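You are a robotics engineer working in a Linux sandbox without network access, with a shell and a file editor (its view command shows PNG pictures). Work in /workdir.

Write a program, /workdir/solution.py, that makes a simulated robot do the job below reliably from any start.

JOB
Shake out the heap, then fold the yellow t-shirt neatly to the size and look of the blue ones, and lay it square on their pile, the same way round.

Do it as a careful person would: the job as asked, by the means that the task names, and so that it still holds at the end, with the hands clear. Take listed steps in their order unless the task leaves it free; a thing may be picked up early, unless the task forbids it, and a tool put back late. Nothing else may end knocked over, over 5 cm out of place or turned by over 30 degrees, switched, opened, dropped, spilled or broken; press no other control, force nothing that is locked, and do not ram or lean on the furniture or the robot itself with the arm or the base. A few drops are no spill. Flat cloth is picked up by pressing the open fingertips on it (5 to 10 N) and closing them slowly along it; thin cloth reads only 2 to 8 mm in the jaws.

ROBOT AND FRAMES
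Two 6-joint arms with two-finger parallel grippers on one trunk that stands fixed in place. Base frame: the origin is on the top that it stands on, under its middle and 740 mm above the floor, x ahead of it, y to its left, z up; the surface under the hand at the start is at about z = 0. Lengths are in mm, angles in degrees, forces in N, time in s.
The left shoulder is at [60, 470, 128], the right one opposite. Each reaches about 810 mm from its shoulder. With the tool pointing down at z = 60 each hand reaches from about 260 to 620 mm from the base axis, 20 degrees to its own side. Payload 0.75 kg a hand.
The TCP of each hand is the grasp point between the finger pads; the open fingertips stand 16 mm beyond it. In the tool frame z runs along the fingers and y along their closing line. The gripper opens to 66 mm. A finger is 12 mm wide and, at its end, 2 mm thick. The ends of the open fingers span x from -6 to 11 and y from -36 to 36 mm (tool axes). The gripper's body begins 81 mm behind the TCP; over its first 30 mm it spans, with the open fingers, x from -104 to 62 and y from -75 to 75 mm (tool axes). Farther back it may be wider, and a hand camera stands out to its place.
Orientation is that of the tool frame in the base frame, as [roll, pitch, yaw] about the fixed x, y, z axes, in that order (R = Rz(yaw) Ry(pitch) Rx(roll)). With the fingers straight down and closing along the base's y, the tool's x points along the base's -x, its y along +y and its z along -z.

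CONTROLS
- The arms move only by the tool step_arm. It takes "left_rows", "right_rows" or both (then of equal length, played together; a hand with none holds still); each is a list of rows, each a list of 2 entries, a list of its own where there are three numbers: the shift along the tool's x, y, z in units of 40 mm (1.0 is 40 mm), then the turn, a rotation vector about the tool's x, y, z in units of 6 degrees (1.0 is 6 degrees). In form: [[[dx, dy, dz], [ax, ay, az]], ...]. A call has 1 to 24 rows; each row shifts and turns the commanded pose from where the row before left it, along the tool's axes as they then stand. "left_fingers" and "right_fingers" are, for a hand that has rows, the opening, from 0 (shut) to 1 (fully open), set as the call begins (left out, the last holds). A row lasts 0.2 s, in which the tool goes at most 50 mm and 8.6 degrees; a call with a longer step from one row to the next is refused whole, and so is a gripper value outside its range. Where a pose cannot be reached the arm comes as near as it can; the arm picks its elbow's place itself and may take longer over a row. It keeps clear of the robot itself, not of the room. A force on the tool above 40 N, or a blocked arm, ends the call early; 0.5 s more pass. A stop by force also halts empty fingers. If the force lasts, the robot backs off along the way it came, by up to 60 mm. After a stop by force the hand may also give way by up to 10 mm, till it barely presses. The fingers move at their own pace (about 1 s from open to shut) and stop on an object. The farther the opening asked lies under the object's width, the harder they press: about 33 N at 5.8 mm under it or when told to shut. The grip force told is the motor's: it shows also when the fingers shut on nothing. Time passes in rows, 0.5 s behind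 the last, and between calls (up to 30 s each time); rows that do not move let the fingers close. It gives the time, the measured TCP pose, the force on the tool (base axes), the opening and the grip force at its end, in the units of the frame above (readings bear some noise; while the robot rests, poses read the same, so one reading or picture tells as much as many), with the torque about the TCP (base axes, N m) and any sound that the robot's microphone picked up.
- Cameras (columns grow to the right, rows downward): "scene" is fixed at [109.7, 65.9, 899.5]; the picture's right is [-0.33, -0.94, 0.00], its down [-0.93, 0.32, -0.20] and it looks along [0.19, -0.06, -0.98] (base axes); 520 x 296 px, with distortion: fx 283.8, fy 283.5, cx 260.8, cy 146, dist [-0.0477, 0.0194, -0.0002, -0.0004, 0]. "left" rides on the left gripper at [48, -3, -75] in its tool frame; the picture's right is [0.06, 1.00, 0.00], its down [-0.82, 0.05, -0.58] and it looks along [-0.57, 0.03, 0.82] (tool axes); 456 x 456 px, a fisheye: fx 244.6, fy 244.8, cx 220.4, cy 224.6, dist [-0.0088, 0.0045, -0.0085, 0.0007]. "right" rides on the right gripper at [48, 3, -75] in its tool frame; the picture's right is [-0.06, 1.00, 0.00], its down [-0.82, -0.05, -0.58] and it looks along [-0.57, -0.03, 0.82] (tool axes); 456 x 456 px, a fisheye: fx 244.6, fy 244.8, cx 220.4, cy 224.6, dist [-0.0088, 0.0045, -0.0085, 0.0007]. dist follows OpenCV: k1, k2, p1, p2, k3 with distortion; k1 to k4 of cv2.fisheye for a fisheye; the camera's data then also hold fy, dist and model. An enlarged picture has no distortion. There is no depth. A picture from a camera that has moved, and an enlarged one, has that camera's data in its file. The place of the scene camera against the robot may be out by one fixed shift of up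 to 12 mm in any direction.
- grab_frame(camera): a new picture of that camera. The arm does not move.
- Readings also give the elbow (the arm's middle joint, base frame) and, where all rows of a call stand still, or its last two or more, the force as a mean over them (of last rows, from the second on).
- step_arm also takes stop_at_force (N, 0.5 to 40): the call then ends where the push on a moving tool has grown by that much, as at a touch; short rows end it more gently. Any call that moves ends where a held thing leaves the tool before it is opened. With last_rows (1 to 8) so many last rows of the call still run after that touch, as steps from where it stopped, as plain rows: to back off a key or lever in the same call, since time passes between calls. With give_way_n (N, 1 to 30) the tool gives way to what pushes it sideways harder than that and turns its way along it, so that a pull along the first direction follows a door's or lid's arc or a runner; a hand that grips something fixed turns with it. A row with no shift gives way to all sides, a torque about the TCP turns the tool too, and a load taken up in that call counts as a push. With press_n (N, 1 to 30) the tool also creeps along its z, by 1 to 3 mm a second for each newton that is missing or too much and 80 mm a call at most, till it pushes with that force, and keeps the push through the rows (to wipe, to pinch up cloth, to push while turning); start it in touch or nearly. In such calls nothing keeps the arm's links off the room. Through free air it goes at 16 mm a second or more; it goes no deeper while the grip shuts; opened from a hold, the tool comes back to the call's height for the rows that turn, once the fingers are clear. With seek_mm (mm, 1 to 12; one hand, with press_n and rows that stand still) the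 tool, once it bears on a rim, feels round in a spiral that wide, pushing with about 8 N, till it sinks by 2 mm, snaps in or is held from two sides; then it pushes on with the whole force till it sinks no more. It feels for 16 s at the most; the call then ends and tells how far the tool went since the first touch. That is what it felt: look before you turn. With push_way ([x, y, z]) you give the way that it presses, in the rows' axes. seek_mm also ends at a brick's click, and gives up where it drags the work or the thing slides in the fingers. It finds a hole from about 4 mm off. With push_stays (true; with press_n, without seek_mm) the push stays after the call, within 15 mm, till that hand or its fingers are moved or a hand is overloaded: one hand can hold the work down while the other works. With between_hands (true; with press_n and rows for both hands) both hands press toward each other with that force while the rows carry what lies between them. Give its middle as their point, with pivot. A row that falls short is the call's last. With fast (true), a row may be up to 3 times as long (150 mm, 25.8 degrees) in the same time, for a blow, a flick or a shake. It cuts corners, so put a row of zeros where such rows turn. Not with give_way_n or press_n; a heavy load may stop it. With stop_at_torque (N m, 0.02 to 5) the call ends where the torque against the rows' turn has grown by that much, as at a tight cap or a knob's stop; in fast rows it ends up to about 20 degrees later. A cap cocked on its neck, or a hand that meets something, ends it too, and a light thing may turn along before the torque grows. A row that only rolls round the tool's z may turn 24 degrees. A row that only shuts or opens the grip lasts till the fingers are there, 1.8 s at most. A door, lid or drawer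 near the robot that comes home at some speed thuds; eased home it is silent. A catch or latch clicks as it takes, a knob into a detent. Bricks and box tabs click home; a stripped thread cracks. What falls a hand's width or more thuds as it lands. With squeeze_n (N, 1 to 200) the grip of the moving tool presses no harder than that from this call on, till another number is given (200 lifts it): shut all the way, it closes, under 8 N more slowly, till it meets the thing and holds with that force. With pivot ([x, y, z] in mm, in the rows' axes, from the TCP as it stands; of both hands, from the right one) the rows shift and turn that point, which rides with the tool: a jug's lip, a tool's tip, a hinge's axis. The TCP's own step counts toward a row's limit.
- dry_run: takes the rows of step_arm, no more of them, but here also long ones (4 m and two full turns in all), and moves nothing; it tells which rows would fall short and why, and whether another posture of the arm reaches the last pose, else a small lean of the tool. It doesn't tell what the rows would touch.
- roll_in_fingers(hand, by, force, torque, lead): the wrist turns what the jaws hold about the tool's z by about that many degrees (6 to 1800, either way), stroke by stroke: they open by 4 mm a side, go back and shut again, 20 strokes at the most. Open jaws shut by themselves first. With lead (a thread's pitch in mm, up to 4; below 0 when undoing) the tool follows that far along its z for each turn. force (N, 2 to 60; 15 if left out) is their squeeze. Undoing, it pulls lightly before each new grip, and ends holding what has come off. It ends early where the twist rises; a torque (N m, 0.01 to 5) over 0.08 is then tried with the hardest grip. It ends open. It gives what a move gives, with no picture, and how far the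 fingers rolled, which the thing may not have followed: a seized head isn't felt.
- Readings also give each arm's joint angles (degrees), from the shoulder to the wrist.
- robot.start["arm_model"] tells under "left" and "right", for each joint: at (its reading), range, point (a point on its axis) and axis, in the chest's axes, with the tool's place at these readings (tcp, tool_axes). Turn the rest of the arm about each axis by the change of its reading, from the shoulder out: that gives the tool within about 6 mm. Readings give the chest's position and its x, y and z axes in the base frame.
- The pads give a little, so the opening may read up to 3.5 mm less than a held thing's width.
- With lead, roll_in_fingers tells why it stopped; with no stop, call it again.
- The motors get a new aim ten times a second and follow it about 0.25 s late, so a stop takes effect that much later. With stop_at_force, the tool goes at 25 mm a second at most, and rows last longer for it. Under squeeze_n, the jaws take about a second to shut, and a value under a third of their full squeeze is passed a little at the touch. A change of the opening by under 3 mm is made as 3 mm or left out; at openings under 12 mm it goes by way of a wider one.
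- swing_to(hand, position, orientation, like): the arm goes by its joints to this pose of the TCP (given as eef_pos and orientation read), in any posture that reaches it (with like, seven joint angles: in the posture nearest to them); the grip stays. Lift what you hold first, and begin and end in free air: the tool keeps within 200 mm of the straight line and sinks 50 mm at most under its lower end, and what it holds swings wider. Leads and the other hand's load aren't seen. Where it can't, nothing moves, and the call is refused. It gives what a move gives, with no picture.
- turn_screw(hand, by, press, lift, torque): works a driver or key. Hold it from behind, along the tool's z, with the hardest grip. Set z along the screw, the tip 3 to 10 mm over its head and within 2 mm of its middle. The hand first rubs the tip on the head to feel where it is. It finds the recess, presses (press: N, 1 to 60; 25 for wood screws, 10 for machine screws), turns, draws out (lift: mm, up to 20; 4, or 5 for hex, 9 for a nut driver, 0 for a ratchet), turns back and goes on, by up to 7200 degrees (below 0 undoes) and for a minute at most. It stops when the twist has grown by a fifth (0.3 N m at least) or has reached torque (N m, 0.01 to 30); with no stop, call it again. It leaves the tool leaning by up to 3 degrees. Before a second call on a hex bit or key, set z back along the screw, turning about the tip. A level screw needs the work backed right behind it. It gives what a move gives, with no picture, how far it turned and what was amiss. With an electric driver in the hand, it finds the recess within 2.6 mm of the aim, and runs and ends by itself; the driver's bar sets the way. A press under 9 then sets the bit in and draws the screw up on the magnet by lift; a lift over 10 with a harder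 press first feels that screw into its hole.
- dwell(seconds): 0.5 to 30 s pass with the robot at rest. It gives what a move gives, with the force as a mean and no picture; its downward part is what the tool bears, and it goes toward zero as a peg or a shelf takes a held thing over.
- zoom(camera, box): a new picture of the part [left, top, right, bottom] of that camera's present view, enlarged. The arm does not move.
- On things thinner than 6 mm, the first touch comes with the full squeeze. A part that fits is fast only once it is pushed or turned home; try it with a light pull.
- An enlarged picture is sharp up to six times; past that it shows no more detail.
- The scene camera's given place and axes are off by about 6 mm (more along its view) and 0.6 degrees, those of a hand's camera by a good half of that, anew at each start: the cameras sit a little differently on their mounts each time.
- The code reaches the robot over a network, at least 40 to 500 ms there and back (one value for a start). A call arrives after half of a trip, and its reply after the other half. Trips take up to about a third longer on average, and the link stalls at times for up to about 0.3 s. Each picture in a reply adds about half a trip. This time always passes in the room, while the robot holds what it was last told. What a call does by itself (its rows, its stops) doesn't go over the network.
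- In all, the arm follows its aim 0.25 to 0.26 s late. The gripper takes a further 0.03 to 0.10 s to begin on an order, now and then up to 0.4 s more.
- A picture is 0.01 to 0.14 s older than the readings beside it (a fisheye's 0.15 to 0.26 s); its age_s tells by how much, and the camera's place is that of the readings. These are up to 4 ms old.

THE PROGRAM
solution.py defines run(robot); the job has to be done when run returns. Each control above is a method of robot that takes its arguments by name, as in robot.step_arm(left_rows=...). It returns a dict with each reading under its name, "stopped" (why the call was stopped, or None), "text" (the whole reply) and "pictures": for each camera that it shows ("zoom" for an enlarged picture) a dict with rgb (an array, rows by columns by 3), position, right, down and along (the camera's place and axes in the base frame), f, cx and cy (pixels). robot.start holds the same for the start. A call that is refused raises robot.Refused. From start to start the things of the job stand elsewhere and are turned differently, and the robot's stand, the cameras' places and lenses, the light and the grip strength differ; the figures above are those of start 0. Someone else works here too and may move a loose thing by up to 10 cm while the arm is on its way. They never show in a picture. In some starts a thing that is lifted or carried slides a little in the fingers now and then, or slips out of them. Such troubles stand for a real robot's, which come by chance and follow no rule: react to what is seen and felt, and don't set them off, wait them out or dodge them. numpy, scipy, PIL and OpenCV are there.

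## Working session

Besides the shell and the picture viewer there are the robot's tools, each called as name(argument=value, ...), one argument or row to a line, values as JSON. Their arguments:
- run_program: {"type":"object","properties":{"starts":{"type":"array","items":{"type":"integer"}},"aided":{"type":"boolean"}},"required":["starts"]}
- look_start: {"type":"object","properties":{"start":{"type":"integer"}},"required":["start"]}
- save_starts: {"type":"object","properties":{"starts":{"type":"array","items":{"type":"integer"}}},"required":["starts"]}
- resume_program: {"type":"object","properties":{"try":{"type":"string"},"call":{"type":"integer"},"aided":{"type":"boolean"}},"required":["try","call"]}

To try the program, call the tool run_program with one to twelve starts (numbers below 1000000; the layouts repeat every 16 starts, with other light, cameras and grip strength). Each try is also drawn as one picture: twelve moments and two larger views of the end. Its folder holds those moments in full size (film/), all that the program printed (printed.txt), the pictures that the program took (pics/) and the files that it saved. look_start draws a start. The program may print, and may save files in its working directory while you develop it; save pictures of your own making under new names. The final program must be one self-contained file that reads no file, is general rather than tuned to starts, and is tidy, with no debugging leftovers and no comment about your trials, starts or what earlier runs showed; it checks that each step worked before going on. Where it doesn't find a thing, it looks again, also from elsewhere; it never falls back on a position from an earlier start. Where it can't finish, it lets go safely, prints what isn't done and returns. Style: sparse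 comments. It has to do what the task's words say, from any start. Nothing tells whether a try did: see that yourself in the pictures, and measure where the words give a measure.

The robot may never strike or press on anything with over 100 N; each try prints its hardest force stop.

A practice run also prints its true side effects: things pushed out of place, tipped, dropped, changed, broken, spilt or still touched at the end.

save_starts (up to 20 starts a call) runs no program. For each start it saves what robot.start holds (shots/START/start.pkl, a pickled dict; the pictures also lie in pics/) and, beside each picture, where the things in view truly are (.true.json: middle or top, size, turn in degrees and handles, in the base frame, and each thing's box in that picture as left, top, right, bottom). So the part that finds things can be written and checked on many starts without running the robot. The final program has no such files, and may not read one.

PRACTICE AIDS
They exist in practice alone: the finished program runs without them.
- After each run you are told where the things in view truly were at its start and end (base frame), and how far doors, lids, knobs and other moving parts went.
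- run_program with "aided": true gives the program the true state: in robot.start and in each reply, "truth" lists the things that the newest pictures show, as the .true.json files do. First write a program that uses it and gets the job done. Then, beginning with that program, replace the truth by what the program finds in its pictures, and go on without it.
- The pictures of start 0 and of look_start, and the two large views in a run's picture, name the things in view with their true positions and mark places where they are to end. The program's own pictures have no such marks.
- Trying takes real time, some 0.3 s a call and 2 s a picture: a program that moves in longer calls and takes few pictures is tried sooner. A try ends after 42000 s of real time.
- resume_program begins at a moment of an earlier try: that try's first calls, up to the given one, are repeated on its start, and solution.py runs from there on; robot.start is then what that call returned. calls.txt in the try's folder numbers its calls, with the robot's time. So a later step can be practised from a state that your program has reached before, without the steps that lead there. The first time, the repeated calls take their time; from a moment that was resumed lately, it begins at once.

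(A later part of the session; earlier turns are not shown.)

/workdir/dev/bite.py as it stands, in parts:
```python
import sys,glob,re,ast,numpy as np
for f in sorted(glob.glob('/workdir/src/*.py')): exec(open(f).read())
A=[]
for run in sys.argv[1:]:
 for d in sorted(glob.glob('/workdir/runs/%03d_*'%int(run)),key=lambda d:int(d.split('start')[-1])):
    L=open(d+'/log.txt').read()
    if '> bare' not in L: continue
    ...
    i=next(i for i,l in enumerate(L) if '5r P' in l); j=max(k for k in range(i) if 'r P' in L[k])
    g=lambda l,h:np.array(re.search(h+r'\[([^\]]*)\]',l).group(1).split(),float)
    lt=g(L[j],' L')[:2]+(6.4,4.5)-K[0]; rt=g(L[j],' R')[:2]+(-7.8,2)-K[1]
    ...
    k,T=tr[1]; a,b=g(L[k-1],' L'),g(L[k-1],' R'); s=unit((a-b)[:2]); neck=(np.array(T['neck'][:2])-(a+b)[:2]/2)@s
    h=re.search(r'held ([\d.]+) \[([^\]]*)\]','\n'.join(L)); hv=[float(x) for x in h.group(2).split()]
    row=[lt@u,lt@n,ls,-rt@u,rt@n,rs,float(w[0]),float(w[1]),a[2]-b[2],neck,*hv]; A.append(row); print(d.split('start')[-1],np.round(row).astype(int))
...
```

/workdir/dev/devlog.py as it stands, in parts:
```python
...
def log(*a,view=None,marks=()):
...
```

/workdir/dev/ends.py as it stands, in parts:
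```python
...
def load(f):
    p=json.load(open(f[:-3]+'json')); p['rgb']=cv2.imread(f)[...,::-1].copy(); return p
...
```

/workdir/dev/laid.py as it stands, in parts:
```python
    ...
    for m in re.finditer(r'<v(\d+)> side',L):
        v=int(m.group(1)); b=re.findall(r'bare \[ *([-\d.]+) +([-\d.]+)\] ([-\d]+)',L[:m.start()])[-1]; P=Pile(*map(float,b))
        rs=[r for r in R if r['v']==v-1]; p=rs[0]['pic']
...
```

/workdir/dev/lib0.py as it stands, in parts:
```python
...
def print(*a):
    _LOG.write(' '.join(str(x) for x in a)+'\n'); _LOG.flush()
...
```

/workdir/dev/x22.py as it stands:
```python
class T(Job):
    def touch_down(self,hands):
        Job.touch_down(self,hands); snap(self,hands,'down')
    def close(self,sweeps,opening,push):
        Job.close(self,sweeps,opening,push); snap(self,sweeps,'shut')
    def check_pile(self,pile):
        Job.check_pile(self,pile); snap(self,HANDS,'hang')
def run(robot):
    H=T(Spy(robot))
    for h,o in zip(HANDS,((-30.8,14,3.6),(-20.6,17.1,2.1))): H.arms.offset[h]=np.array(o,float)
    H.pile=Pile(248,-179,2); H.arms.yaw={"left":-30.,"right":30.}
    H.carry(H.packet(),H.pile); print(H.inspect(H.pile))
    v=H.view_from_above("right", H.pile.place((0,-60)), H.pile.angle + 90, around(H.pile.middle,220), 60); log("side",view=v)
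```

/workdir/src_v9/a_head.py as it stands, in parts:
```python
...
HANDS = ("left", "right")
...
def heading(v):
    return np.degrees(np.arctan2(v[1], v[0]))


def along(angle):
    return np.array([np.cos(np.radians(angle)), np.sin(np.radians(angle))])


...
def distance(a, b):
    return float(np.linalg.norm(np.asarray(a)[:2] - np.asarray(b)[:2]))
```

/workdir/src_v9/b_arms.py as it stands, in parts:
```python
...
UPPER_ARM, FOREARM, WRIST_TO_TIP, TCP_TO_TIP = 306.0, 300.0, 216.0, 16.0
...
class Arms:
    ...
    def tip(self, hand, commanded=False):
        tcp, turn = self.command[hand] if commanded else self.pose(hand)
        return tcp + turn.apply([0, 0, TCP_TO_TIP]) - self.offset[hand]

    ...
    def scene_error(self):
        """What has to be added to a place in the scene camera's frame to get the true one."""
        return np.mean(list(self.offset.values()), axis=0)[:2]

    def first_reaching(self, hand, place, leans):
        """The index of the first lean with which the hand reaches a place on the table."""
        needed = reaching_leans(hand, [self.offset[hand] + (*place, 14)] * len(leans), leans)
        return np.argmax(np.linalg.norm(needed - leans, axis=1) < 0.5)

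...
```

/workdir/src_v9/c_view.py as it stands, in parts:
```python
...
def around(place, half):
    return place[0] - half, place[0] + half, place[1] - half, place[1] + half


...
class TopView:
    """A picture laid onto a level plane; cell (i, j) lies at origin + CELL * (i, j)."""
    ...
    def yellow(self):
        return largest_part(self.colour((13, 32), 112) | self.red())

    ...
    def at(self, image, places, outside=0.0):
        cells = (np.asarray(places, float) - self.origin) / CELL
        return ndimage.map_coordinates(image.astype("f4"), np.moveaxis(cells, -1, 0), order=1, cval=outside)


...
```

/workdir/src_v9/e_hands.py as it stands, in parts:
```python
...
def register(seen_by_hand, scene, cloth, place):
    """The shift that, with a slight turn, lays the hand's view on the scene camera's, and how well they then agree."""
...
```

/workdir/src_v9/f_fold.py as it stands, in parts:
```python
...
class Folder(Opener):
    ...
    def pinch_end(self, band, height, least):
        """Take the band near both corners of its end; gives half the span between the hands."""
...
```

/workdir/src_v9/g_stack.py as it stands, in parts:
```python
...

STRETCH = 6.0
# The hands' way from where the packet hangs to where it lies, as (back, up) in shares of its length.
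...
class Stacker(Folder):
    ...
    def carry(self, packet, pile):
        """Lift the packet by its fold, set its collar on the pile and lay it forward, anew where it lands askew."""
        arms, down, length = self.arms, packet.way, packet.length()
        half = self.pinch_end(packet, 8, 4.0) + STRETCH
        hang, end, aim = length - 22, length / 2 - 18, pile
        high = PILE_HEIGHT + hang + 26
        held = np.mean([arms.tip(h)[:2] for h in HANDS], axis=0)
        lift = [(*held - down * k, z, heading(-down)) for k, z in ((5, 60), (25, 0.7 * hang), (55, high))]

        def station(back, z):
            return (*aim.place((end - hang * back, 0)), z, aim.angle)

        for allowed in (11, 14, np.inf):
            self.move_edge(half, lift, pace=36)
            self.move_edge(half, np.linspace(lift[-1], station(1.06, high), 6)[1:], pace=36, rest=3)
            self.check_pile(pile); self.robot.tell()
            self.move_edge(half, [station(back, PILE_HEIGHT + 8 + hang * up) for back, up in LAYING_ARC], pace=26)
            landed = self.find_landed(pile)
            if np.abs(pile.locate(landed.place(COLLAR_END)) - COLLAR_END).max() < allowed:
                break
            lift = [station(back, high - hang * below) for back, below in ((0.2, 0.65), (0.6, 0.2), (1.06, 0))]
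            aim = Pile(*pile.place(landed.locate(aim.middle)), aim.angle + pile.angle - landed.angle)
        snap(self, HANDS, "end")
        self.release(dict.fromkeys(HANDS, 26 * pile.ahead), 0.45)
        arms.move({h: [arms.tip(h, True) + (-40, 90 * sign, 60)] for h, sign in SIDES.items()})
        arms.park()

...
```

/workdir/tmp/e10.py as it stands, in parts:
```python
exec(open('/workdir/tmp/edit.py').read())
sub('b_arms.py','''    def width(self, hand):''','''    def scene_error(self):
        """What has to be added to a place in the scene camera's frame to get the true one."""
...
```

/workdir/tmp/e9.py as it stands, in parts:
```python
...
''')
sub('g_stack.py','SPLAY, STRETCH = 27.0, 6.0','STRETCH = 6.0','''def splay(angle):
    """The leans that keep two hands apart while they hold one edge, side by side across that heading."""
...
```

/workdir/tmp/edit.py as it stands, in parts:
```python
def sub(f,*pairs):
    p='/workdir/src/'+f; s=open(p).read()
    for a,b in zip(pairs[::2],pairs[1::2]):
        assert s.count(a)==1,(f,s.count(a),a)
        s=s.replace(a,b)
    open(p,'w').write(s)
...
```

View /workdir/tmp/m.png

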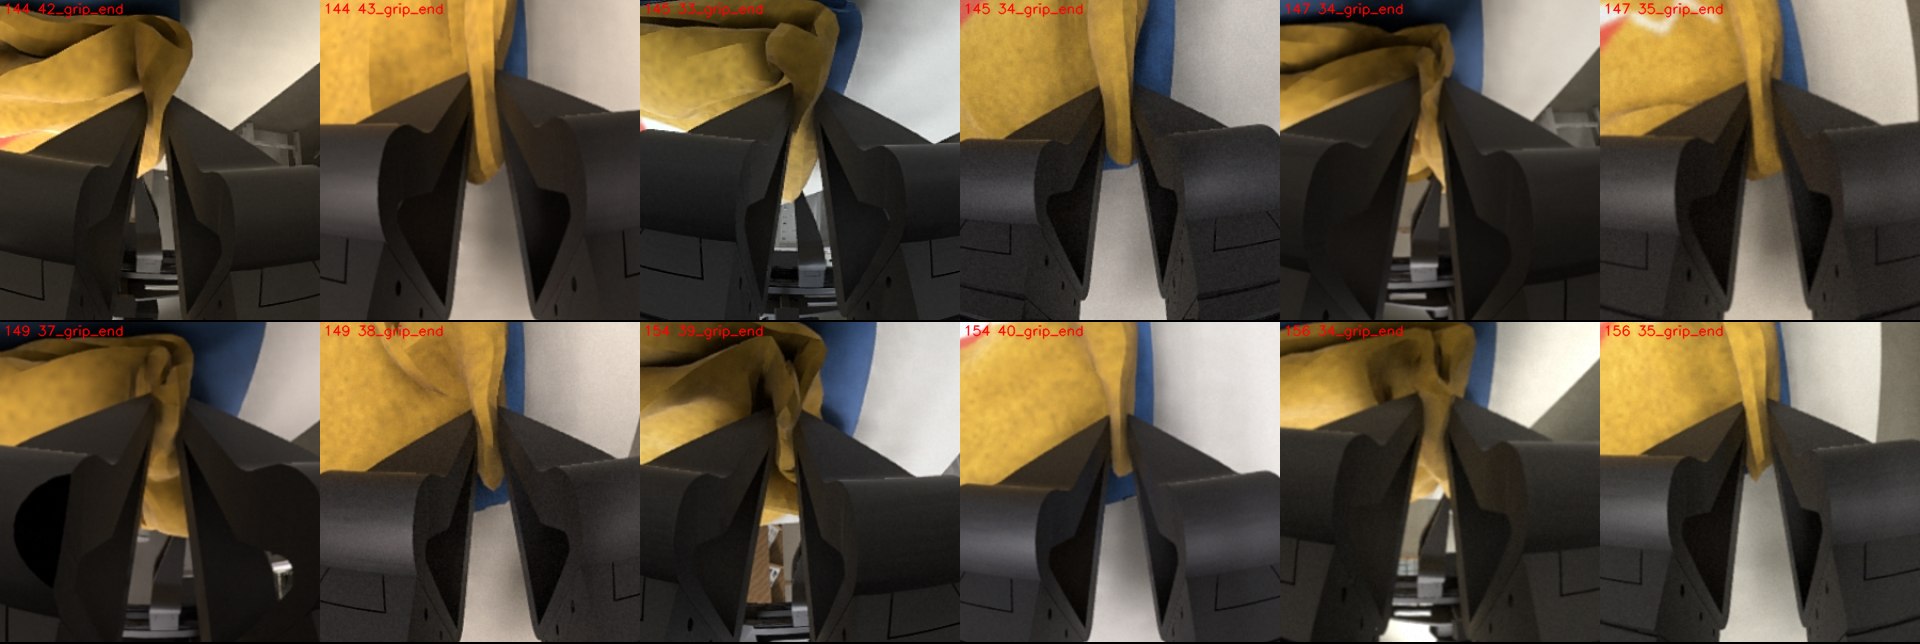

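```bash
cd /workdir && cat > dev/sep.py <<'E'
import sys,glob,re,ast,numpy as np
for f in sorted(glob.glob('/workdir/src/*.py')): exec(open(f).read())
A=[]
for run in sys.argv[1:]:
 for d in sorted(glob.glob('/workdir/runs/%03d_*'%int(run)),key=lambda d:int(d.split('start')[-1])):
    L=open(d+'/log.txt').read()
    if '> laid' not in L: continue
    e=L.index('> laid'); fl=[float(x) for x in re.search(r'\[([^\]]*)\]',L[e:]).group(1).split()]; T=ast.literal_eval(re.search(r'    truth (.*)',L[e:]).group(1))
    L=L[L.rindex('> bare',0,e):e].split('\n')
    i=next(i for i,l in enumerate(L) if '5r P' in l); j=max(k for k,l in enumerate(L) if '> held' in l)-1
    g=lambda l,h:np.array(re.search(h+r'\[([^\]]*)\]',l).group(1).split(),float)
    a=g(L[i],' R')-g(L[i],' L'); a2=g(L[i+1],' R')-g(L[i+1],' L'); m=g(L[i+2],' R')-g(L[i+2],' L'); b=g(L[j],' R')-g(L[j],' L')
    off={}
    for l in L:
        q=re.search(r'sight (\w+) \[[^\]]*\] \[([^\]]*)\] ([\d.]+) \[([^\]]*)\]',l)
        if q: off[q.group(1)]=np.array(q.group(4).split(),float)[:2]-np.array(q.group(2).split(),float)
    D=off['right']-off['left']; hd=float(next(l for l in L if '> half' in l).split()[-1]); pa=float(re.search(r'\] ([-\d]+)',L[0]).group(1))
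    h=re.search(r'held ([\d.]+) \[([^\]]*)\]','\n'.join(L)); hv=[float(x) for x in h.group(2).split()]
    K=np.array(T['corners'])[:,:2]; K=K[np.argsort(K@along(pa))[2:]]
    row=[int(d.split('start')[-1]),np.hypot(*a[:2]),np.hypot(*a2[:2])-np.hypot(*a[:2]),np.hypot(*m[:2])-np.hypot(*a[:2]),np.hypot(*b[:2])-np.hypot(*a[:2]),*D,heading(a)-hd-90,heading(m)-pa+90,*hv,fl[2]*100,T['top_z'],distance(*K)]; A.append(row)
A=np.array(A); np.set_printoptions(suppress=True,linewidth=200); print('start span dlift dhang dend Dx Dy angpick anghang hx hy ha sq top foldw'); print(A[np.argsort(A[:,4])].round().astype(int)); print(A.mean(0).round(1)); print(A.std(0).round(1)); print(np.corrcoef(A.T)[9:].round(2))
E
python3 dev/sep.py 42 45 48
```

```text
start span dlift dhang dend Dx Dy angpick anghang hx hy ha sq top foldw
[[143 144  -1 -20 -27  19  17   5   7 -18  -4  10  95  90 125]
 [149 131  -3 -16 -26  26  18   5  13   4   4   9  85  90 140]
 [154 128   1 -11 -19  20  10   1   9  -6   5  12  96  79 139]
 [138 138   0  -8 -13  18   8   2   4 -18  -2  10 102  80 129]
 [106 131   3  -5 -10  20   5   4   7   2 -13   6  74  77 138]
 [146 115  -4  -5  -8   6  12   6   4  13   5   0  64  78 155]
 [101 115  -1  -2  -6   0  17   7  -4   6   0   1  71  89 131]
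 [157 114  -5  -1  -5   6   7   4   3  -6  11   1  63  78 151]
 [ 98 116  -4   2  -4  -2  10  11   0  -1  -2   3  64  82 135]
 [156 125  -3   8  -2  16  -6  -4   6 -12   1   5  71  75 152]
 [ 97 117  -4   5  -1   0   9   9   0  -8   3   2  82  81 119]
 [150 106  -1   8   2   4   3   1   0  -4   7  -3  53  80 143]
 [102 116   3  12   3  -5   4   8  -1  -8  -8   7  67  80 142]
 [134 129  -2   8   3  -3   3   3  -3  -8   8  -7  53  78 167]
 [129 127  -3   8   5   2   6  -2   2  -2   7   1  71  78 155]
 [147 111   2  13   5  12  -3  -2   3 -12  -9   6  69  80 143]
 [144 101  -7   9   6 -14   8  11  -5 -15   5   0  44  77 166]
 [107 112   2  13   6  -3   6   4  -1   5   0  -2  59  82 139]
 [145 112  -5   8   6   0   3   1  -2   5   4   4  74  76 157]
 [133 140  -6  12   8  -5   4   2  -4 -14  19  -2  49  71 170]
 [142 122  -3  17   8  -3  -1   1  -2 -14  -7   3  66  77 157]
 [110 133   1  14   9  18  -8  -2   6   0  -5   4  70  74 155]
 [104 126  -5  15   9  13  -6   1   5 -21 -14   7  81  85 127]
 [111 112   1  15  10   6   0   3   2   1  -1   1  71  79 142]
 [ 99 126   6  20  10  16 -17  -4   6  -6  -4   2  65  79 149]
 [139 127  -1  15  11  -8   2   2  -4 -16   6   4  76  72 174]
 [131 129   3  18  12   9  -8  -5  -1 -16  10   2  75  77 159]
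 [151  99  -5  12  13  -7   3   6  -6  -6   8   1  50  77 150]
 [108 112   2  24  13   4 -16  -6  -2 -20   8   1  78  79 139]
 [136 132   3  24  17   2  -6  -1   1  -9   5   5  63  72 161]
 [153 100  -3  24  20  -3  -8  -3  -3  10  -3   3  69  81 152]
 [135 126  -5  22  21 -13   0   2  -7 -13  11   0  60  74 170]
 [148 115  -1  27  22   4 -14  -8   1  -2   1   4  47  76 165]
 [105 104   3  32  25  -8 -10  -3  -6  -1   5   1  43  77 150]]
[129.6 120.4  -1.2   9.3   3.6   4.3   1.5   1.7   0.9  -6.2   1.8   3.   68.2  78.8 148.4]
[20.2 11.4  3.1 12.1 12.5 10.2  9.   4.6  4.6  8.7  7.1  3.9 14.   4.5 13.7]
[[-0.05 -0.37  0.01 -0.11 -0.06  0.02  0.22  0.13  0.11  1.   -0.06 -0.18 -0.2   0.16 -0.03]
 [ 0.36 -0.03 -0.33  0.09  0.15 -0.4   0.08 -0.05 -0.4  -0.06  1.   -0.5  -0.33 -0.38  0.51]
 [ 0.12  0.38  0.19 -0.42 -0.48  0.63  0.15 -0.05  0.62 -0.18 -0.5   1.    0.73  0.3  -0.44]
 [-0.02  0.52  0.15 -0.58 -0.63  0.66  0.29  0.01  0.61 -0.2  -0.33  0.73  1.    0.44 -0.59]
 [-0.18 -0.01 -0.   -0.55 -0.59  0.37  0.49  0.35  0.39  0.16 -0.38  0.3   0.44  1.   -0.75]
 [ 0.41 -0.02 -0.18  0.48  0.54 -0.48 -0.32 -0.3  -0.45 -0.03  0.51 -0.44 -0.59 -0.75  1.  ]]
```

```bash
cd /workdir && cat > tmp/e.py <<'E'
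exec(open('/workdir/tmp/edit.py').read())
sub('b_arms.py','''    def first_reaching(''','''    def pair_up(self):
        """Give both hands one offset, so that they stay as far apart while they turn together; gives their places."""
        self.offset["left"][:2] = self.offset["right"][:2] = self.scene_error()
        return [self.tip(hand)[:2] for hand in HANDS]

    def first_reaching(''')
sub('g_stack.py','''        half = self.pinch_end(packet, 8, 4.0) + STRETCH
''','''        self.pinch_end(packet, 8, 4.0)
        left, right = arms.pair_up()
        held, half = (left + right) / 2, distance(left, right) / 2 + STRETCH
''','''        held = np.mean([arms.tip(h)[:2] for h in HANDS], axis=0)
''','',"STRETCH = 6.0","STRETCH = 8.0")
E
python3 tmp/e.py; sed -i '$d' dev/x22.py; bash dev/build.sh x22; awk '/> strip/{p=1} p' runs/048_start154/log.txt | grep -v truth | head -34 | cut -c1-200
```

```text
<v17> strip 439 [178, 170, 169] 4.5
end {'left': (array([224., -89.]), -25, array([30., -1.])), 'right': (array([309., -85.]), 7, array([-28.,   9.]))} 97
  [72 t=138.4 +2] 16r  L[ 233 -107   48] F[ 0 -1  2] w46.2 g0.0 R[332 -77  55] F[1 2 3] w46.2 g0.0 
<v18> sight left [224. -89.] [ 7.42246061 -8.53856419] 0.922 [ -2.4 -13.8   3.8]
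<v19> sight right [309. -85.] [-26.   6.] 0.964 [2.1 3.9 2.8]
  [76 t=140.6 +9] 4r  L[210 -95  22] F[  2 -11   7] w45.4 g0.0 R[344 -88  30] F[1 2 2] w46.2 g0.1 
  [77 t=142.1 +18] 4r P L[210 -95  22] F[ 1 -8  9] w45.1 g0.1 R[342 -90  19] F[0 1 2] w46.2 g0.0 
  [78 t=143.3 +16] 3r P L[210 -95  21] F[ 0 -8 10] w44.8 g0.1 R[342 -90  16] F[ 6  1 11] w46.2 g0.5 
  [79 t=144.9 +24] 5r P L[211 -78  17] F[  1 -11   4] w3.4 g23.9 R[336 -69  13] F[-6 -7  4] w2.5 g24.3 
SETBACK the right hand has not got all the cloth
  [80 t=146.4 +23] 2r  L[216 -72  20] F[-1 -2 10] w37.5 g0.1 R[333 -63  16] F[-2 -1  8] w38.6 g0.0 
  [81 t=150.0 +20] 15r  L[255 498 182] F[-4  0 -4] w39.5 g0.0 R[ 298 -497  222] F[ 0  0 -2] w39.5 g0.0 
<v20> strip 433 [177, 171, 160] 3.7
end {'left': (array([221., -78.]), -14, array([29.,  5.])), 'right': (array([308., -79.]), 7, array([-28.,   9.]))} 97
  [83 t=154.2 +2] 16r  L[228 -86  57] F[ 0 -2  2] w46.5 g0.2 R[359 -75  54] F[0 1 2] w46.5 g0.0 
<v21> sight left [221. -78.] [0.10467191 1.99725907] 0.945 [-9.9 -5.3  3.8]
<v22> sight right [308. -79.] [ 3.78517431 -4.20386196] 0.991 [28.1 -2.1  2.8]
  [86 t=156.2 +4] 4r  L[205 -86  30] F[ 1 -2  2] w46.5 g0.0 R[344 -84  20] F[5 4 0] w46.5 g0.1 
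  [87 t=157.6 +16] 4r P L[204 -88  21] F[-2 -3  5] w46.2 g0.1 R[341 -83  16] F[7 4 7] w46.5 g0.2 
  [88 t=158.9 +17] 3r P L[204 -88  21] F[-1 -9  8] w45.6 g0.0 R[341 -83  16] F[4 0 7] w46.8 g0.8 
  [89 t=160.6 +25] 5r P L[209 -67  17] F[  0 -12   5] w3.9 g24.4 R[334 -60  13] F[-3 -6  4] w2.5 g22.3 
SETBACK the right hand has not got all the cloth
  [90 t=162.0 +21] 2r  L[212 -60  20] F[-3  4 10] w37.8 g0.0 R[332 -51  15] F[4 4 6] w38.1 g0.1 
  [91 t=165.7 +18] 15r  L[254 495 184] F[-4  0 -4] w40.0 g0.1 R[ 289 -492  221] F[3 0 1] w39.5 g0.0 
<v23> strip 433 [177, 171, 159] 3.0
end {'left': (array([223., -77.]), -15, array([29.,  5.])), 'right': (array([310., -70.]), 7, array([-28.,   9.]))} 97
  [93 t=169.8 +2] 16r  L[230 -86  54] F[1 2 1] w45.9 g0.1 R[356 -60  52] F[1 2 2] w46.5 g0.0 
<v24> sight left [223. -77.] [-1.9951281   0.13951295] 0.977 [-10.   -7.3   3.8]
<v25> sight right [310. -70.] [ 7.99878156 -0.13961925] 0.989 [24.3  2.1  2.8]
  [96 t=171.8 +5] 4r  L[210 -88  30] F[ 1 -2  2] w45.9 g0.1 R[338 -76  18] F[ 5  4 -1] w46.5 g0.1 
  [97 t=173.3 +14] 4r P L[209 -88  21] F[-2 -5  7] w45.4 g0.1 R[337 -75  16] F[7 3 7] w46.8 g0.6 
  [98 t=174.5 +4] 3r P L[209 -89  21] F[-1 -8  8] w45.1 g0.1 R[337 -75  16] F[7 3 9] w46.8 g0.4 
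  [99 t=176.2 +21] 5r P L[214 -68  17] F[  0 -12   5] w3.6 g24.1 R[328 -51  13] F[-4 -8  5] w3.4 g24.3 
  [100 t=178.2 +34] 7r  L[ 229 -127  174] F[ 0 -5 -2] w3.4 g23.9 R[ 353 -107  178] F[6 6 1] w3.4 g23.6 
```

resume_program(
  try="045_start143",
  call=99,
  aided=true,
)

```text
start 143: the program ran to its end; ended at 221 s after 37 calls; force stops 0; side effects: done tee was pushed out of place; picture: runs/049_start143/film.png
truly, at the start (base frame, mm): yellow t-shirt middle [228.0, 20.0, 35.0], its own corners (two of the hem, then the upper outer ends) [[272.0, 13.0, 1.0], [222.0, -7.0, 2.0], [112.0, 10.0, 1.0], [268.0, 78.0, 1.0]], the middle of its top edge [198.0, 21.0, 56.0], 18% lying open; folded blue t-shirt middle [254.0, -301.0, 31.0], turned 86.0 degrees; folded blue t-shirt middle [244.0, -301.0, 10.0], turned 84.0 degrees
truly, at the end (base frame, mm): yellow t-shirt middle [244.0, -173.0, 55.0], its own corners (two of the hem, then the upper outer ends) [[143.0, -230.0, 49.0], [164.0, -124.0, 47.0], [172.0, -222.0, 65.0], [215.0, -124.0, 50.0]], the middle of its top edge [134.0, -186.0, 43.0], 27% lying open; folded blue t-shirt middle [235.0, -167.0, 31.0], turned 92.0 degrees; folded blue t-shirt middle [224.0, -170.0, 10.0], turned 90.0 degrees
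None
```

```bash
cd /workdir; cat runs/049_start143/log.txt | cut -c1-260 | tail -22; python3 dev/vs.py 49 all "grip_end|laid|side" 480
```

```text
  [11 t=188.6 +19] 5r P L[200  45  23] F[ 1 -7  6] w5.5 g20.8 R[320  83  27] F[ -8 -12   5] w8.1 g21.2 
  [14 t=191.2 +27] 8r  L[182 114 265] F[ 2  1 -3] w5.2 g21.3 R[308 128 247] F[ 4 10  4] w7.8 g20.9 
  [15 t=195.4 +42] 18r  L[105 -99 273] F[-2  8 -5] w4.4 g21.6 R[ 111 -242  270] F[2 6 2] w7.5 g21.5 
    truth {'own_corners': [[115, -234, 69], [127, -145, 77], [101, -246, 120], [119, -138, 141]], 'neck': [88, -202, 59], 'lies_open': 0.08, 'top_z': 276, 'corners': [[169, -111, 97], [103, -86, 252], [98, -251, 141], [127, -269, 77]]}
  [19 t=199.0 +42] 12r  L[302 -94  78] F[-1 -2  4] w4.4 g21.5 R[ 305 -234   69] F[-5 -2  7] w7.8 g20.7 
<v10> held 0.963 [-10.  -8.   9.]
    truth {'own_corners': [[142, -243, 49], [158, -140, 55], [183, -241, 67], [206, -127, 53]], 'neck': [130, -202, 46], 'lies_open': 0.24, 'top_z': 80, 'corners': [[312, -252, 54], [306, -78, 49], [121, -103, 47], [143, -279, 58]]}
  [21 t=201.6 +38] 9r  L[ 106 -101  265] F[ 0  1 -4] w4.4 g21.2 R[ 109 -246  263] F[ 0  5 -5] w7.5 g20.8 
  [22 t=203.1 +15] 4r  L[126 -82 265] F[  2 -17   5] w4.4 g21.0 R[ 109 -224  265] F[ 0  1 -4] w7.5 g21.1 
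    truth {'own_corners': [[100, -223, 64], [129, -120, 64], [88, -217, 105], [126, -123, 135]], 'neck': [81, -185, 56], 'lies_open': 0.08, 'top_z': 269, 'corners': [[150, -80, 104], [100, -85, 71], [94, -258, 80], [132, -246, 106]]}
  [26 t=206.8 +41] 12r  L[ 318 -100   75] F[-6  7  4] w4.7 g21.1 R[ 308 -239   71] F[0 2 5] w7.5 g21.2 
<v13> held 0.931 [-7. -0.  5.]
    truth {'own_corners': [[143, -230, 50], [163, -125, 48], [173, -223, 65], [214, -125, 50]], 'neck': [132, -186, 45], 'lies_open': 0.25, 'top_z': 81, 'corners': [[314, -258, 56], [325, -84, 45], [139, -78, 51], [137, -264, 57]]}
  [30 t=209.2 +25] 2r  L[326 -96  71] F[-1  2  3] w29.6 g0.1 R[ 311 -242   70] F[1 2 3] w29.4 g0.1 
  [31 t=210.4 +13] 3r  L[359 -90  91] F[ 1 -1 -3] w29.6 g0.0 R[ 339 -245  104] F[ 0  0 -4] w29.6 g0.0 
  [32 t=211.6 +2] 3r  L[322  -7 166] F[ 6 -8  1] w29.6 g0.1 R[ 305 -331  169] F[5 2 1] w29.6 g0.0 
  [33 t=215.4 +2] 16r  L[241 511 186] F[4 1 2] w29.6 g0.0 R[ 241 -488  215] F[ 0  1 -3] w29.6 g0.0 
  [35 t=218.3 +2] 10r  R[ 223 -220  358] F[-3 -5 -6] w29.6 g0.1 
  [37 t=220.7 +1] 8r  R[ 242 -488  221] F[2 0 3] w29.6 g0.1 
<v16> side
<v17> laid [0.12 0.09 0.43 0.14 0.3  0.74 0.42 0.37] [([235.0, -167.0, 31.0], 2.0), ([224.0, -170.0, 10.0], 0.0)]
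    truth {'own_corners': [[143, -230, 49], [164, -124, 47], [172, -222, 65], [215, -124, 50]], 'neck': [134, -186, 43], 'lies_open': 0.27, 'top_z': 77, 'corners': [[340, -250, 53], [346, -90, 51], [141, -77, 53], [137, -263, 57]]}
(482, 1920, 3)
```

View /workdir/tmp/m.png

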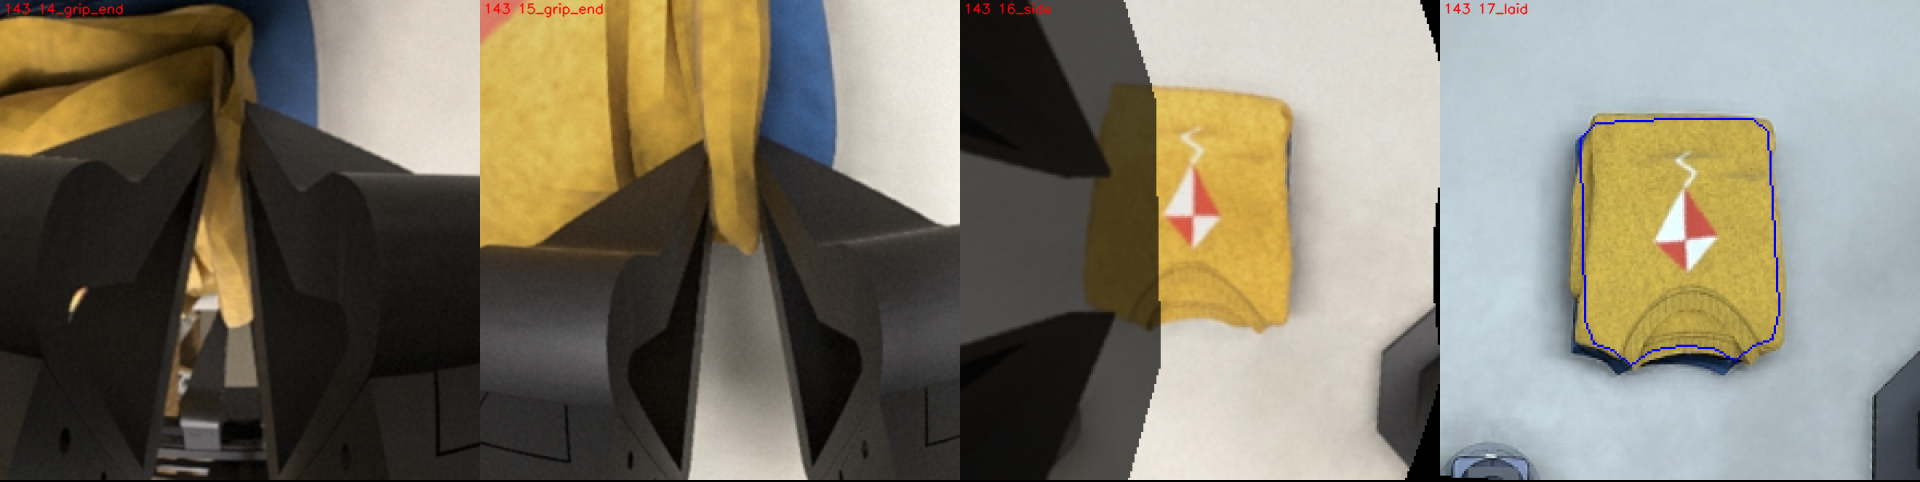

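```bash
cd /workdir && cat > tmp/s2.py <<'E'
import glob,re,cv2,numpy as np
ims=[]
for s in (154,149,146,156):
    L=open(f'runs/048_start{s}/log.txt').read(); L=L[L.index('> strip'):]
    ms=list(re.finditer(r'<v(\d+)> sight (\w+) \[[^\]]*\] \[([^\]]*)\] ([\d.]+) \[([^\]]*)\]',L)); ms=ms[:2]+ms[-2:]
    for m in ms:
        im=cv2.resize(cv2.imread(f'runs/048_start{s}/v{m.group(1)}_sight.png'),(245,245))
        cv2.putText(im,f"{s} {m.group(2)[0]} {np.round(np.array(m.group(3).split(),float))} {m.group(4)}",(3,14),0,0.45,(0,0,255),1)
        cv2.putText(im,f"{np.round(np.array(m.group(5).split(),float))}",(3,30),0,0.45,(0,0,255),1); ims.append(im)
cv2.imwrite('tmp/m.png',np.vstack([np.hstack(ims[i:i+8]) for i in range(0,len(ims),8)]))
E
python3 tmp/s2.py
```

```text
(no output)
```

View /workdir/tmp/m.png

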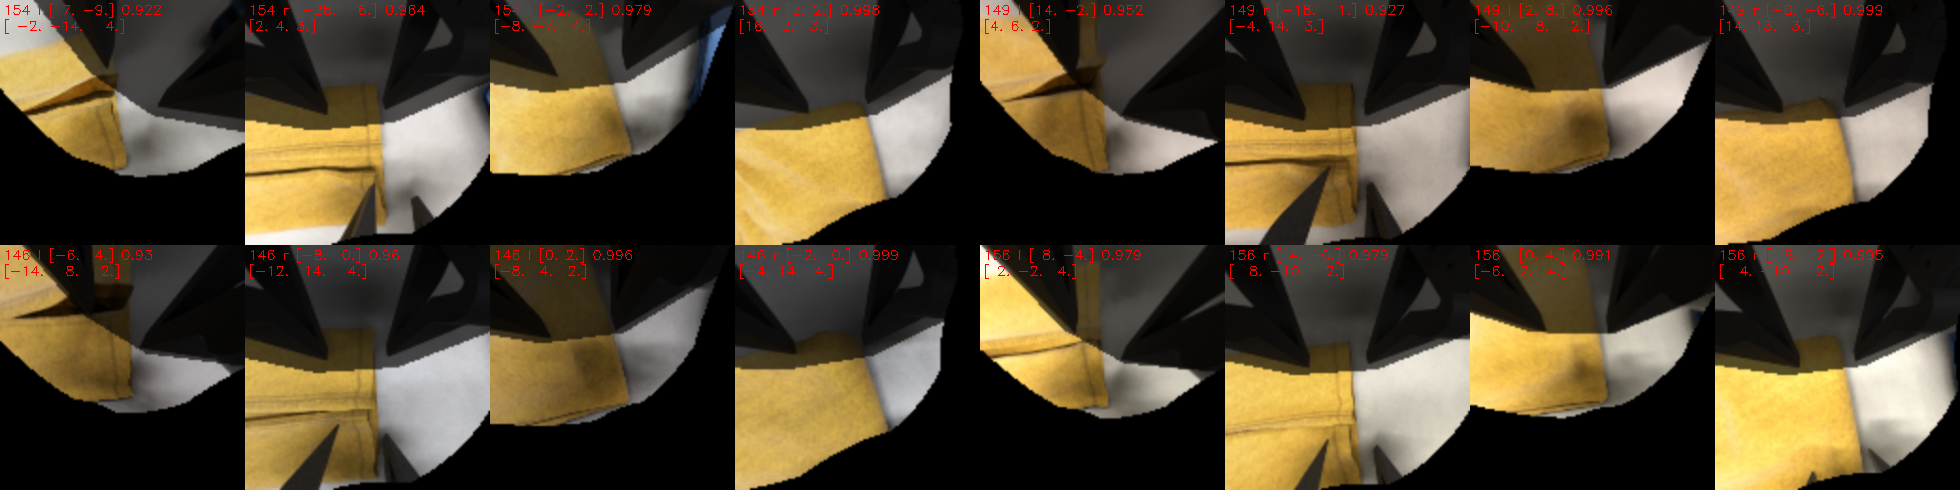

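```bash
cd /workdir && cat > dev/reg2.py <<'E'
import sys,glob,re,pickle,numpy as np
from multiprocessing import Pool
for f in sorted(glob.glob('/workdir/src/*.py')): exec(open(f).read())
def vpf(picture,tcp,turn,area,height,gap,reach):
    view = TopView(picture, area, height)
    camera = turn.inv().apply(np.asarray(picture["position"]) - tcp)
    rays = (view.points - tcp) @ turn.as_matrix() - camera
    x, y, _ = np.moveaxis(camera + rays * (TCP_TO_TIP - camera[2]) / np.maximum(rays[..., 2:], 1), -1, 0)
    view.seen &= x > np.where(np.abs(y)<gap/2-5,-reach,15 - 0.3 * np.maximum(np.abs(y) - 30, 0))
    return view
def one(d):
    R=pickle.load(open(d+'/rec.pkl','rb')); out=[]; stage='open'; sc=None; ims=[]
    for l in open(d+'/log.txt'):
        m=re.match(r'<v(\d+)> (lie|rope|strip|half)',l)
        if m:
            stage=m.group(2); z=[r for r in R if r['v']==int(m.group(1))-1 and r['name']=='zoom']; sc=TopView(z[-1]['pic']); cl=sc.yellow()
        q=re.match(r'<v(\d+)> sight (\w+) \[([^\]]*)\] \[([^\]]*)\] ([\d.]+) \[([^\]]*)\]',l)
        if q:
            h=q.group(2); place,sh,off=(np.array(q.group(k).split(),float) for k in (3,4,6))
            r=[r for r in R if r['v']==int(q.group(1))-1 and r['k'].get('camera')==h][-1]; p=dict(r['pic']); p['position']=np.asarray(p['position'])-off
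            tcp=np.array(r['read'][h+'_eef_pos'])-off; turn=Rotation.from_euler('xyz',r['read'][h+'_orientation'],degrees=True)
            ht={'strip':7,'half':12}.get(stage,4); gap=46 if ht>4 else 39.6; res=[]
            for g,reach in ((0,0),(gap,12),(gap,30)):
                v=vpf(p,tcp,turn,around(place,130),ht,g,reach); s,a=register(v,sc,cl,place); res.append([*(off[:2]-s),a])
            out.append((h,stage,res))
    return out
if __name__=='__main__':
    ds=[d for run in sys.argv[1:] for d in sorted(glob.glob('/workdir/runs/%03d_*'%int(run)))]
    A=Pool(4).map(one,ds); S={}
    for d,o in zip(ds,A):
        for h in HANDS:
            ref=np.median([r[1][:2] for hh,s,r in o if hh==h and s in('lie','rope')],0)
            for hh,s,r in o:
                if hh==h: S.setdefault((s,h),[]).append(np.array(r)-np.r_[ref,0])
    np.set_printoptions(suppress=True,linewidth=200)
    for k,v in sorted(S.items()):
        v=np.array(v); print(k,len(v))
        for i in range(v.shape[1]): print('    mean',v[:,i].mean(0).round(3 ).round(2),'sd',v[:,i,:2].std(0).round(1),'max',np.abs(v[:,i,:2]).max(0).round(),'min agree',v[:,i,2].min().round(2))
E
nproc; time python3 dev/reg2.py 45 48
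```

```text
2
('half', 'left') 26
    mean [-3.04 -1.47  0.99] sd [6.9 4.4] max [17. 14.] min agree 0.96
    mean [-2.82 -1.4   0.99] sd [6.3 4.4] max [15. 14.] min agree 0.97
    mean [-2.59 -1.39  0.99] sd [6.6 4.4] max [15. 14.] min agree 0.95
('half', 'right') 26
    mean [-0.22  1.74  1.  ] sd [6.3 3.3] max [13.  8.] min agree 0.99
    mean [-3.6   0.88  0.99] sd [6.6 3.8] max [13.  9.] min agree 0.98
    mean [-3.75  0.86  0.99] sd [6.  3.8] max [13.  9.] min agree 0.98
('lie', 'left') 123
    mean [0.37 0.03 0.98] sd [3.5 4.1] max [11. 14.] min agree 0.91
    mean [ 0.23 -0.03  0.98] sd [3.2 3.8] max [ 8. 14.] min agree 0.92
    mean [ 0.23 -0.02  0.98] sd [3.2 3.8] max [ 8. 14.] min agree 0.92
('lie', 'right') 91
    mean [0.19 0.06 0.99] sd [2.9 1.7] max [8. 6.] min agree 0.97
    mean [ 0.07 -0.01  0.99] sd [2.9 1.7] max [8. 6.] min agree 0.97
    mean [0.07 0.06 0.99] sd [2.9 1.7] max [8. 6.] min agree 0.97
('rope', 'right') 32
    mean [0.43 1.31 0.98] sd [4.  4.9] max [17. 21.] min agree 0.91
    mean [-0.23  0.23  0.98] sd [1.7 1.8] max [4. 5.] min agree 0.91
    mean [-0.24  0.22  0.98] sd [1.8 1.8] max [5. 4.] min agree 0.91
('strip', 'left') 24
    mean [-1.26  2.34  0.96] sd [5.7 5.6] max [12. 16.] min agree 0.85
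    mean [-2.42  2.57  0.96] sd [10.   5.8] max [42. 16.] min agree 0.82
    mean [-2.52  2.48  0.96] sd [10.1  6.1] max [42. 18.] min agree 0.83
('strip', 'right') 24
    mean [1.27 0.53 0.98] sd [7.2 3.5] max [20.  7.] min agree 0.93
    mean [0.64 0.65 0.98] sd [6.5 4.1] max [20.  8.] min agree 0.93
    mean [1.05 0.63 0.98] sd [6.2 3.8] max [20.  8.] min agree 0.92
real	0m38.800s
user	1m13.608s
sys	0m1.073s
```

```bash
cd /workdir && python3 - <<'E'
s=open('dev/reg2.py').read()
s=s.replace("            out.append((h,stage,res))","""            im=v.rgb[...,::-1].copy(); im[~v.seen]//=3; y=v.yellow(); im[y&~ndimage.binary_erosion(y)]=(0,0,255); k=sc.at(cl,v.places+s)>.5; im[k&~ndimage.binary_erosion(k)]=(255,0,0)
            out.append((h,stage,res)); ims.append(cv2.resize(im[::-1,::-1],None,fx=2.5,fy=2.5,interpolation=0))""").replace("    return out\n","    return out,ims\n")
s=s.replace("for d,o in zip(ds,A):","I=[]\n    for d,(o,ims) in zip(ds,A):").replace("            for hh,s,r in o:\n                if hh==h: S","            for (hh,s,r),im in zip(o,ims):\n                e=np.array(r)-np.r_[ref,0]\n                if hh==h: cv2.putText(im,d[-3:]+h[0]+str(e[:,:2].round().astype(int).tolist()),(2,14),0,0.5,(0,255,0),1); I.append((np.abs(e[-1,:2]).max()+100*(1-e[-1,2]),im))\n                if hh==h: S")
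s+="""    ims=[i for _,i in sorted(I,key=lambda t:-t[0])[:12]]; cv2.imwrite('/workdir/tmp/m.png',np.vstack([np.hstack(ims[:6]),np.hstack(ims[6:])]))\n"""
open('dev/reg2.py','w').write(s)
E
python3 dev/reg2.py 45 48 >/dev/null
```

```text
(no output)
```

View /workdir/tmp/m.png

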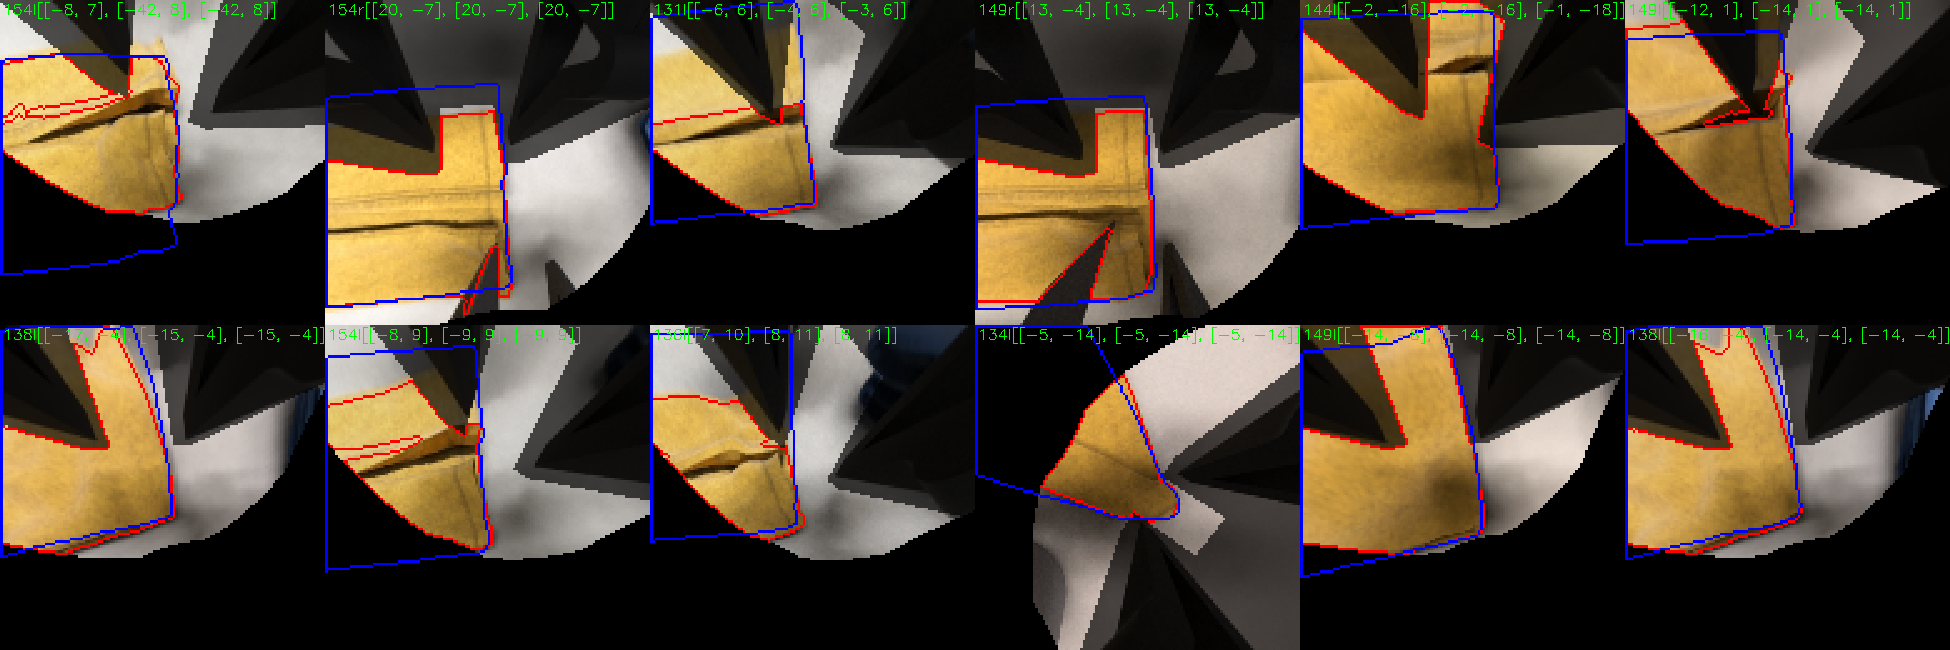

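```bash
cd /workdir && python3 - <<'E'
s=open('dev/reg2.py').read()
s=s.replace("def vpf(picture,tcp,turn,area,height,gap,reach):","""src=open('/workdir/src/e_hands.py').read(); exec(src[src.index('def register'):src.index('def has_moved')].replace('* seen_by_hand.seen','* seen_by_hand.seen * seen_by_hand.w'))
def vpf(picture,tcp,turn,area,height,gap,reach,W):""")
s=s.replace("    return view\n","    t=np.linalg.norm(view.places-view.camera[:2],axis=-1)/(view.camera[2]-height); view.w=W(t)\n    return view\n")
s=s.replace("for g,reach in ((0,0),(gap,12),(gap,30)):","for g,reach,W in ((0,0,lambda t:1),(gap,20,lambda t:t<1.3),(gap,20,lambda t:t<1.0),(gap,20,lambda t:2/(1+t*t)**2),(gap,20,lambda t:np.interp(t,(0.6,1.4),(1.3,0)))):").replace("ht,g,reach)","ht,g,reach,W)")
open('dev/reg2.py','w').write(s)
E
python3 dev/reg2.py 45 48
```

```text
('half', 'left') 26
    mean [-3.04 -1.47  0.99] sd [6.9 4.4] max [17. 14.] min agree 0.96
    mean [-2.97 -1.4   0.99] sd [6.6 4.4] max [16. 14.] min agree 0.99
    mean [-3.17 -1.48  0.99] sd [6.8 4.4] max [17. 14.] min agree 0.99
    mean [-2.96 -1.49  0.99] sd [6.5 4.4] max [16. 14.] min agree 0.98
    mean [-3.17 -1.48  0.99] sd [6.8 4.4] max [17. 14.] min agree 0.98
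('half', 'right') 26
    mean [-0.26  1.76  1.  ] sd [6.4 3.3] max [13.  8.] min agree 0.99
    mean [-3.95  0.81  0.99] sd [5.8 3.7] max [13.  9.] min agree 0.98
    mean [-3.95  0.82  0.99] sd [5.8 3.7] max [13.  9.] min agree 0.98
    mean [-4.17  0.51  0.99] sd [5.6 3.8] max [13.  9.] min agree 0.98
    mean [-4.03  0.75  0.99] sd [5.8 3.8] max [13.  9.] min agree 0.98
('lie', 'left') 123
    mean [0.37 0.02 0.98] sd [3.5 4.1] max [11. 14.] min agree 0.91
    mean [ 0.23 -0.03  0.98] sd [3.2 3.8] max [ 8. 14.] min agree 0.92
    mean [ 0.24 -0.09  0.98] sd [3.3 3.9] max [ 8. 14.] min agree 0.92
    mean [ 0.16 -0.14  0.99] sd [3.5 4. ] max [10. 14.] min agree 0.9
    mean [0.11 0.06 0.99] sd [3.4 4. ] max [ 8. 14.] min agree 0.91
('lie', 'right') 91
    mean [0.14 0.06 0.99] sd [2.9 1.7] max [8. 6.] min agree 0.97
    mean [0.05 0.01 0.99] sd [2.9 1.7] max [8. 6.] min agree 0.97
    mean [0.05 0.04 0.99] sd [2.9 1.7] max [8. 6.] min agree 0.97
    mean [-0.    0.1   0.99] sd [2.8 1.8] max [8. 6.] min agree 0.97
    mean [0.02 0.04 0.99] sd [2.9 1.7] max [8. 6.] min agree 0.97
('rope', 'right') 32
    mean [0.38 1.24 0.98] sd [4.  4.9] max [17. 21.] min agree 0.91
    mean [-0.31  0.19  0.98] sd [1.7 1.8] max [5. 5.] min agree 0.91
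    mean [-0.3   0.02  0.99] sd [1.7 1.9] max [5. 5.] min agree 0.94
    mean [-0.35  0.04  0.99] sd [1.9 1.8] max [5. 4.] min agree 0.94
    mean [-0.43  0.21  0.99] sd [1.8 1.9] max [5. 5.] min agree 0.93
('strip', 'left') 24
    mean [-1.26  2.34  0.96] sd [5.7 5.6] max [12. 16.] min agree 0.85
    mean [-1.36  2.43  0.99] sd [5.9 5.6] max [14. 16.] min agree 0.98
    mean [-1.56  2.03  0.99] sd [5.7 5.7] max [14. 16.] min agree 0.98
    mean [-1.34  2.24  0.98] sd [5.8 5.6] max [14. 16.] min agree 0.96
    mean [-1.29  2.14  0.99] sd [5.8 5.6] max [14. 16.] min agree 0.98
('strip', 'right') 24
    mean [1.2  0.53 0.98] sd [7.2 3.5] max [20.  7.] min agree 0.93
    mean [0.98 0.63 0.98] sd [6.3 3.8] max [20.  8.] min agree 0.94
    mean [0.81 0.63 0.98] sd [5.6 3.8] max [14.  8.] min agree 0.94
    mean [0.9  0.63 0.98] sd [5.7 3.8] max [16.  8.] min agree 0.96
    mean [0.9  0.63 0.98] sd [5.7 3.8] max [16.  8.] min agree 0.95
```

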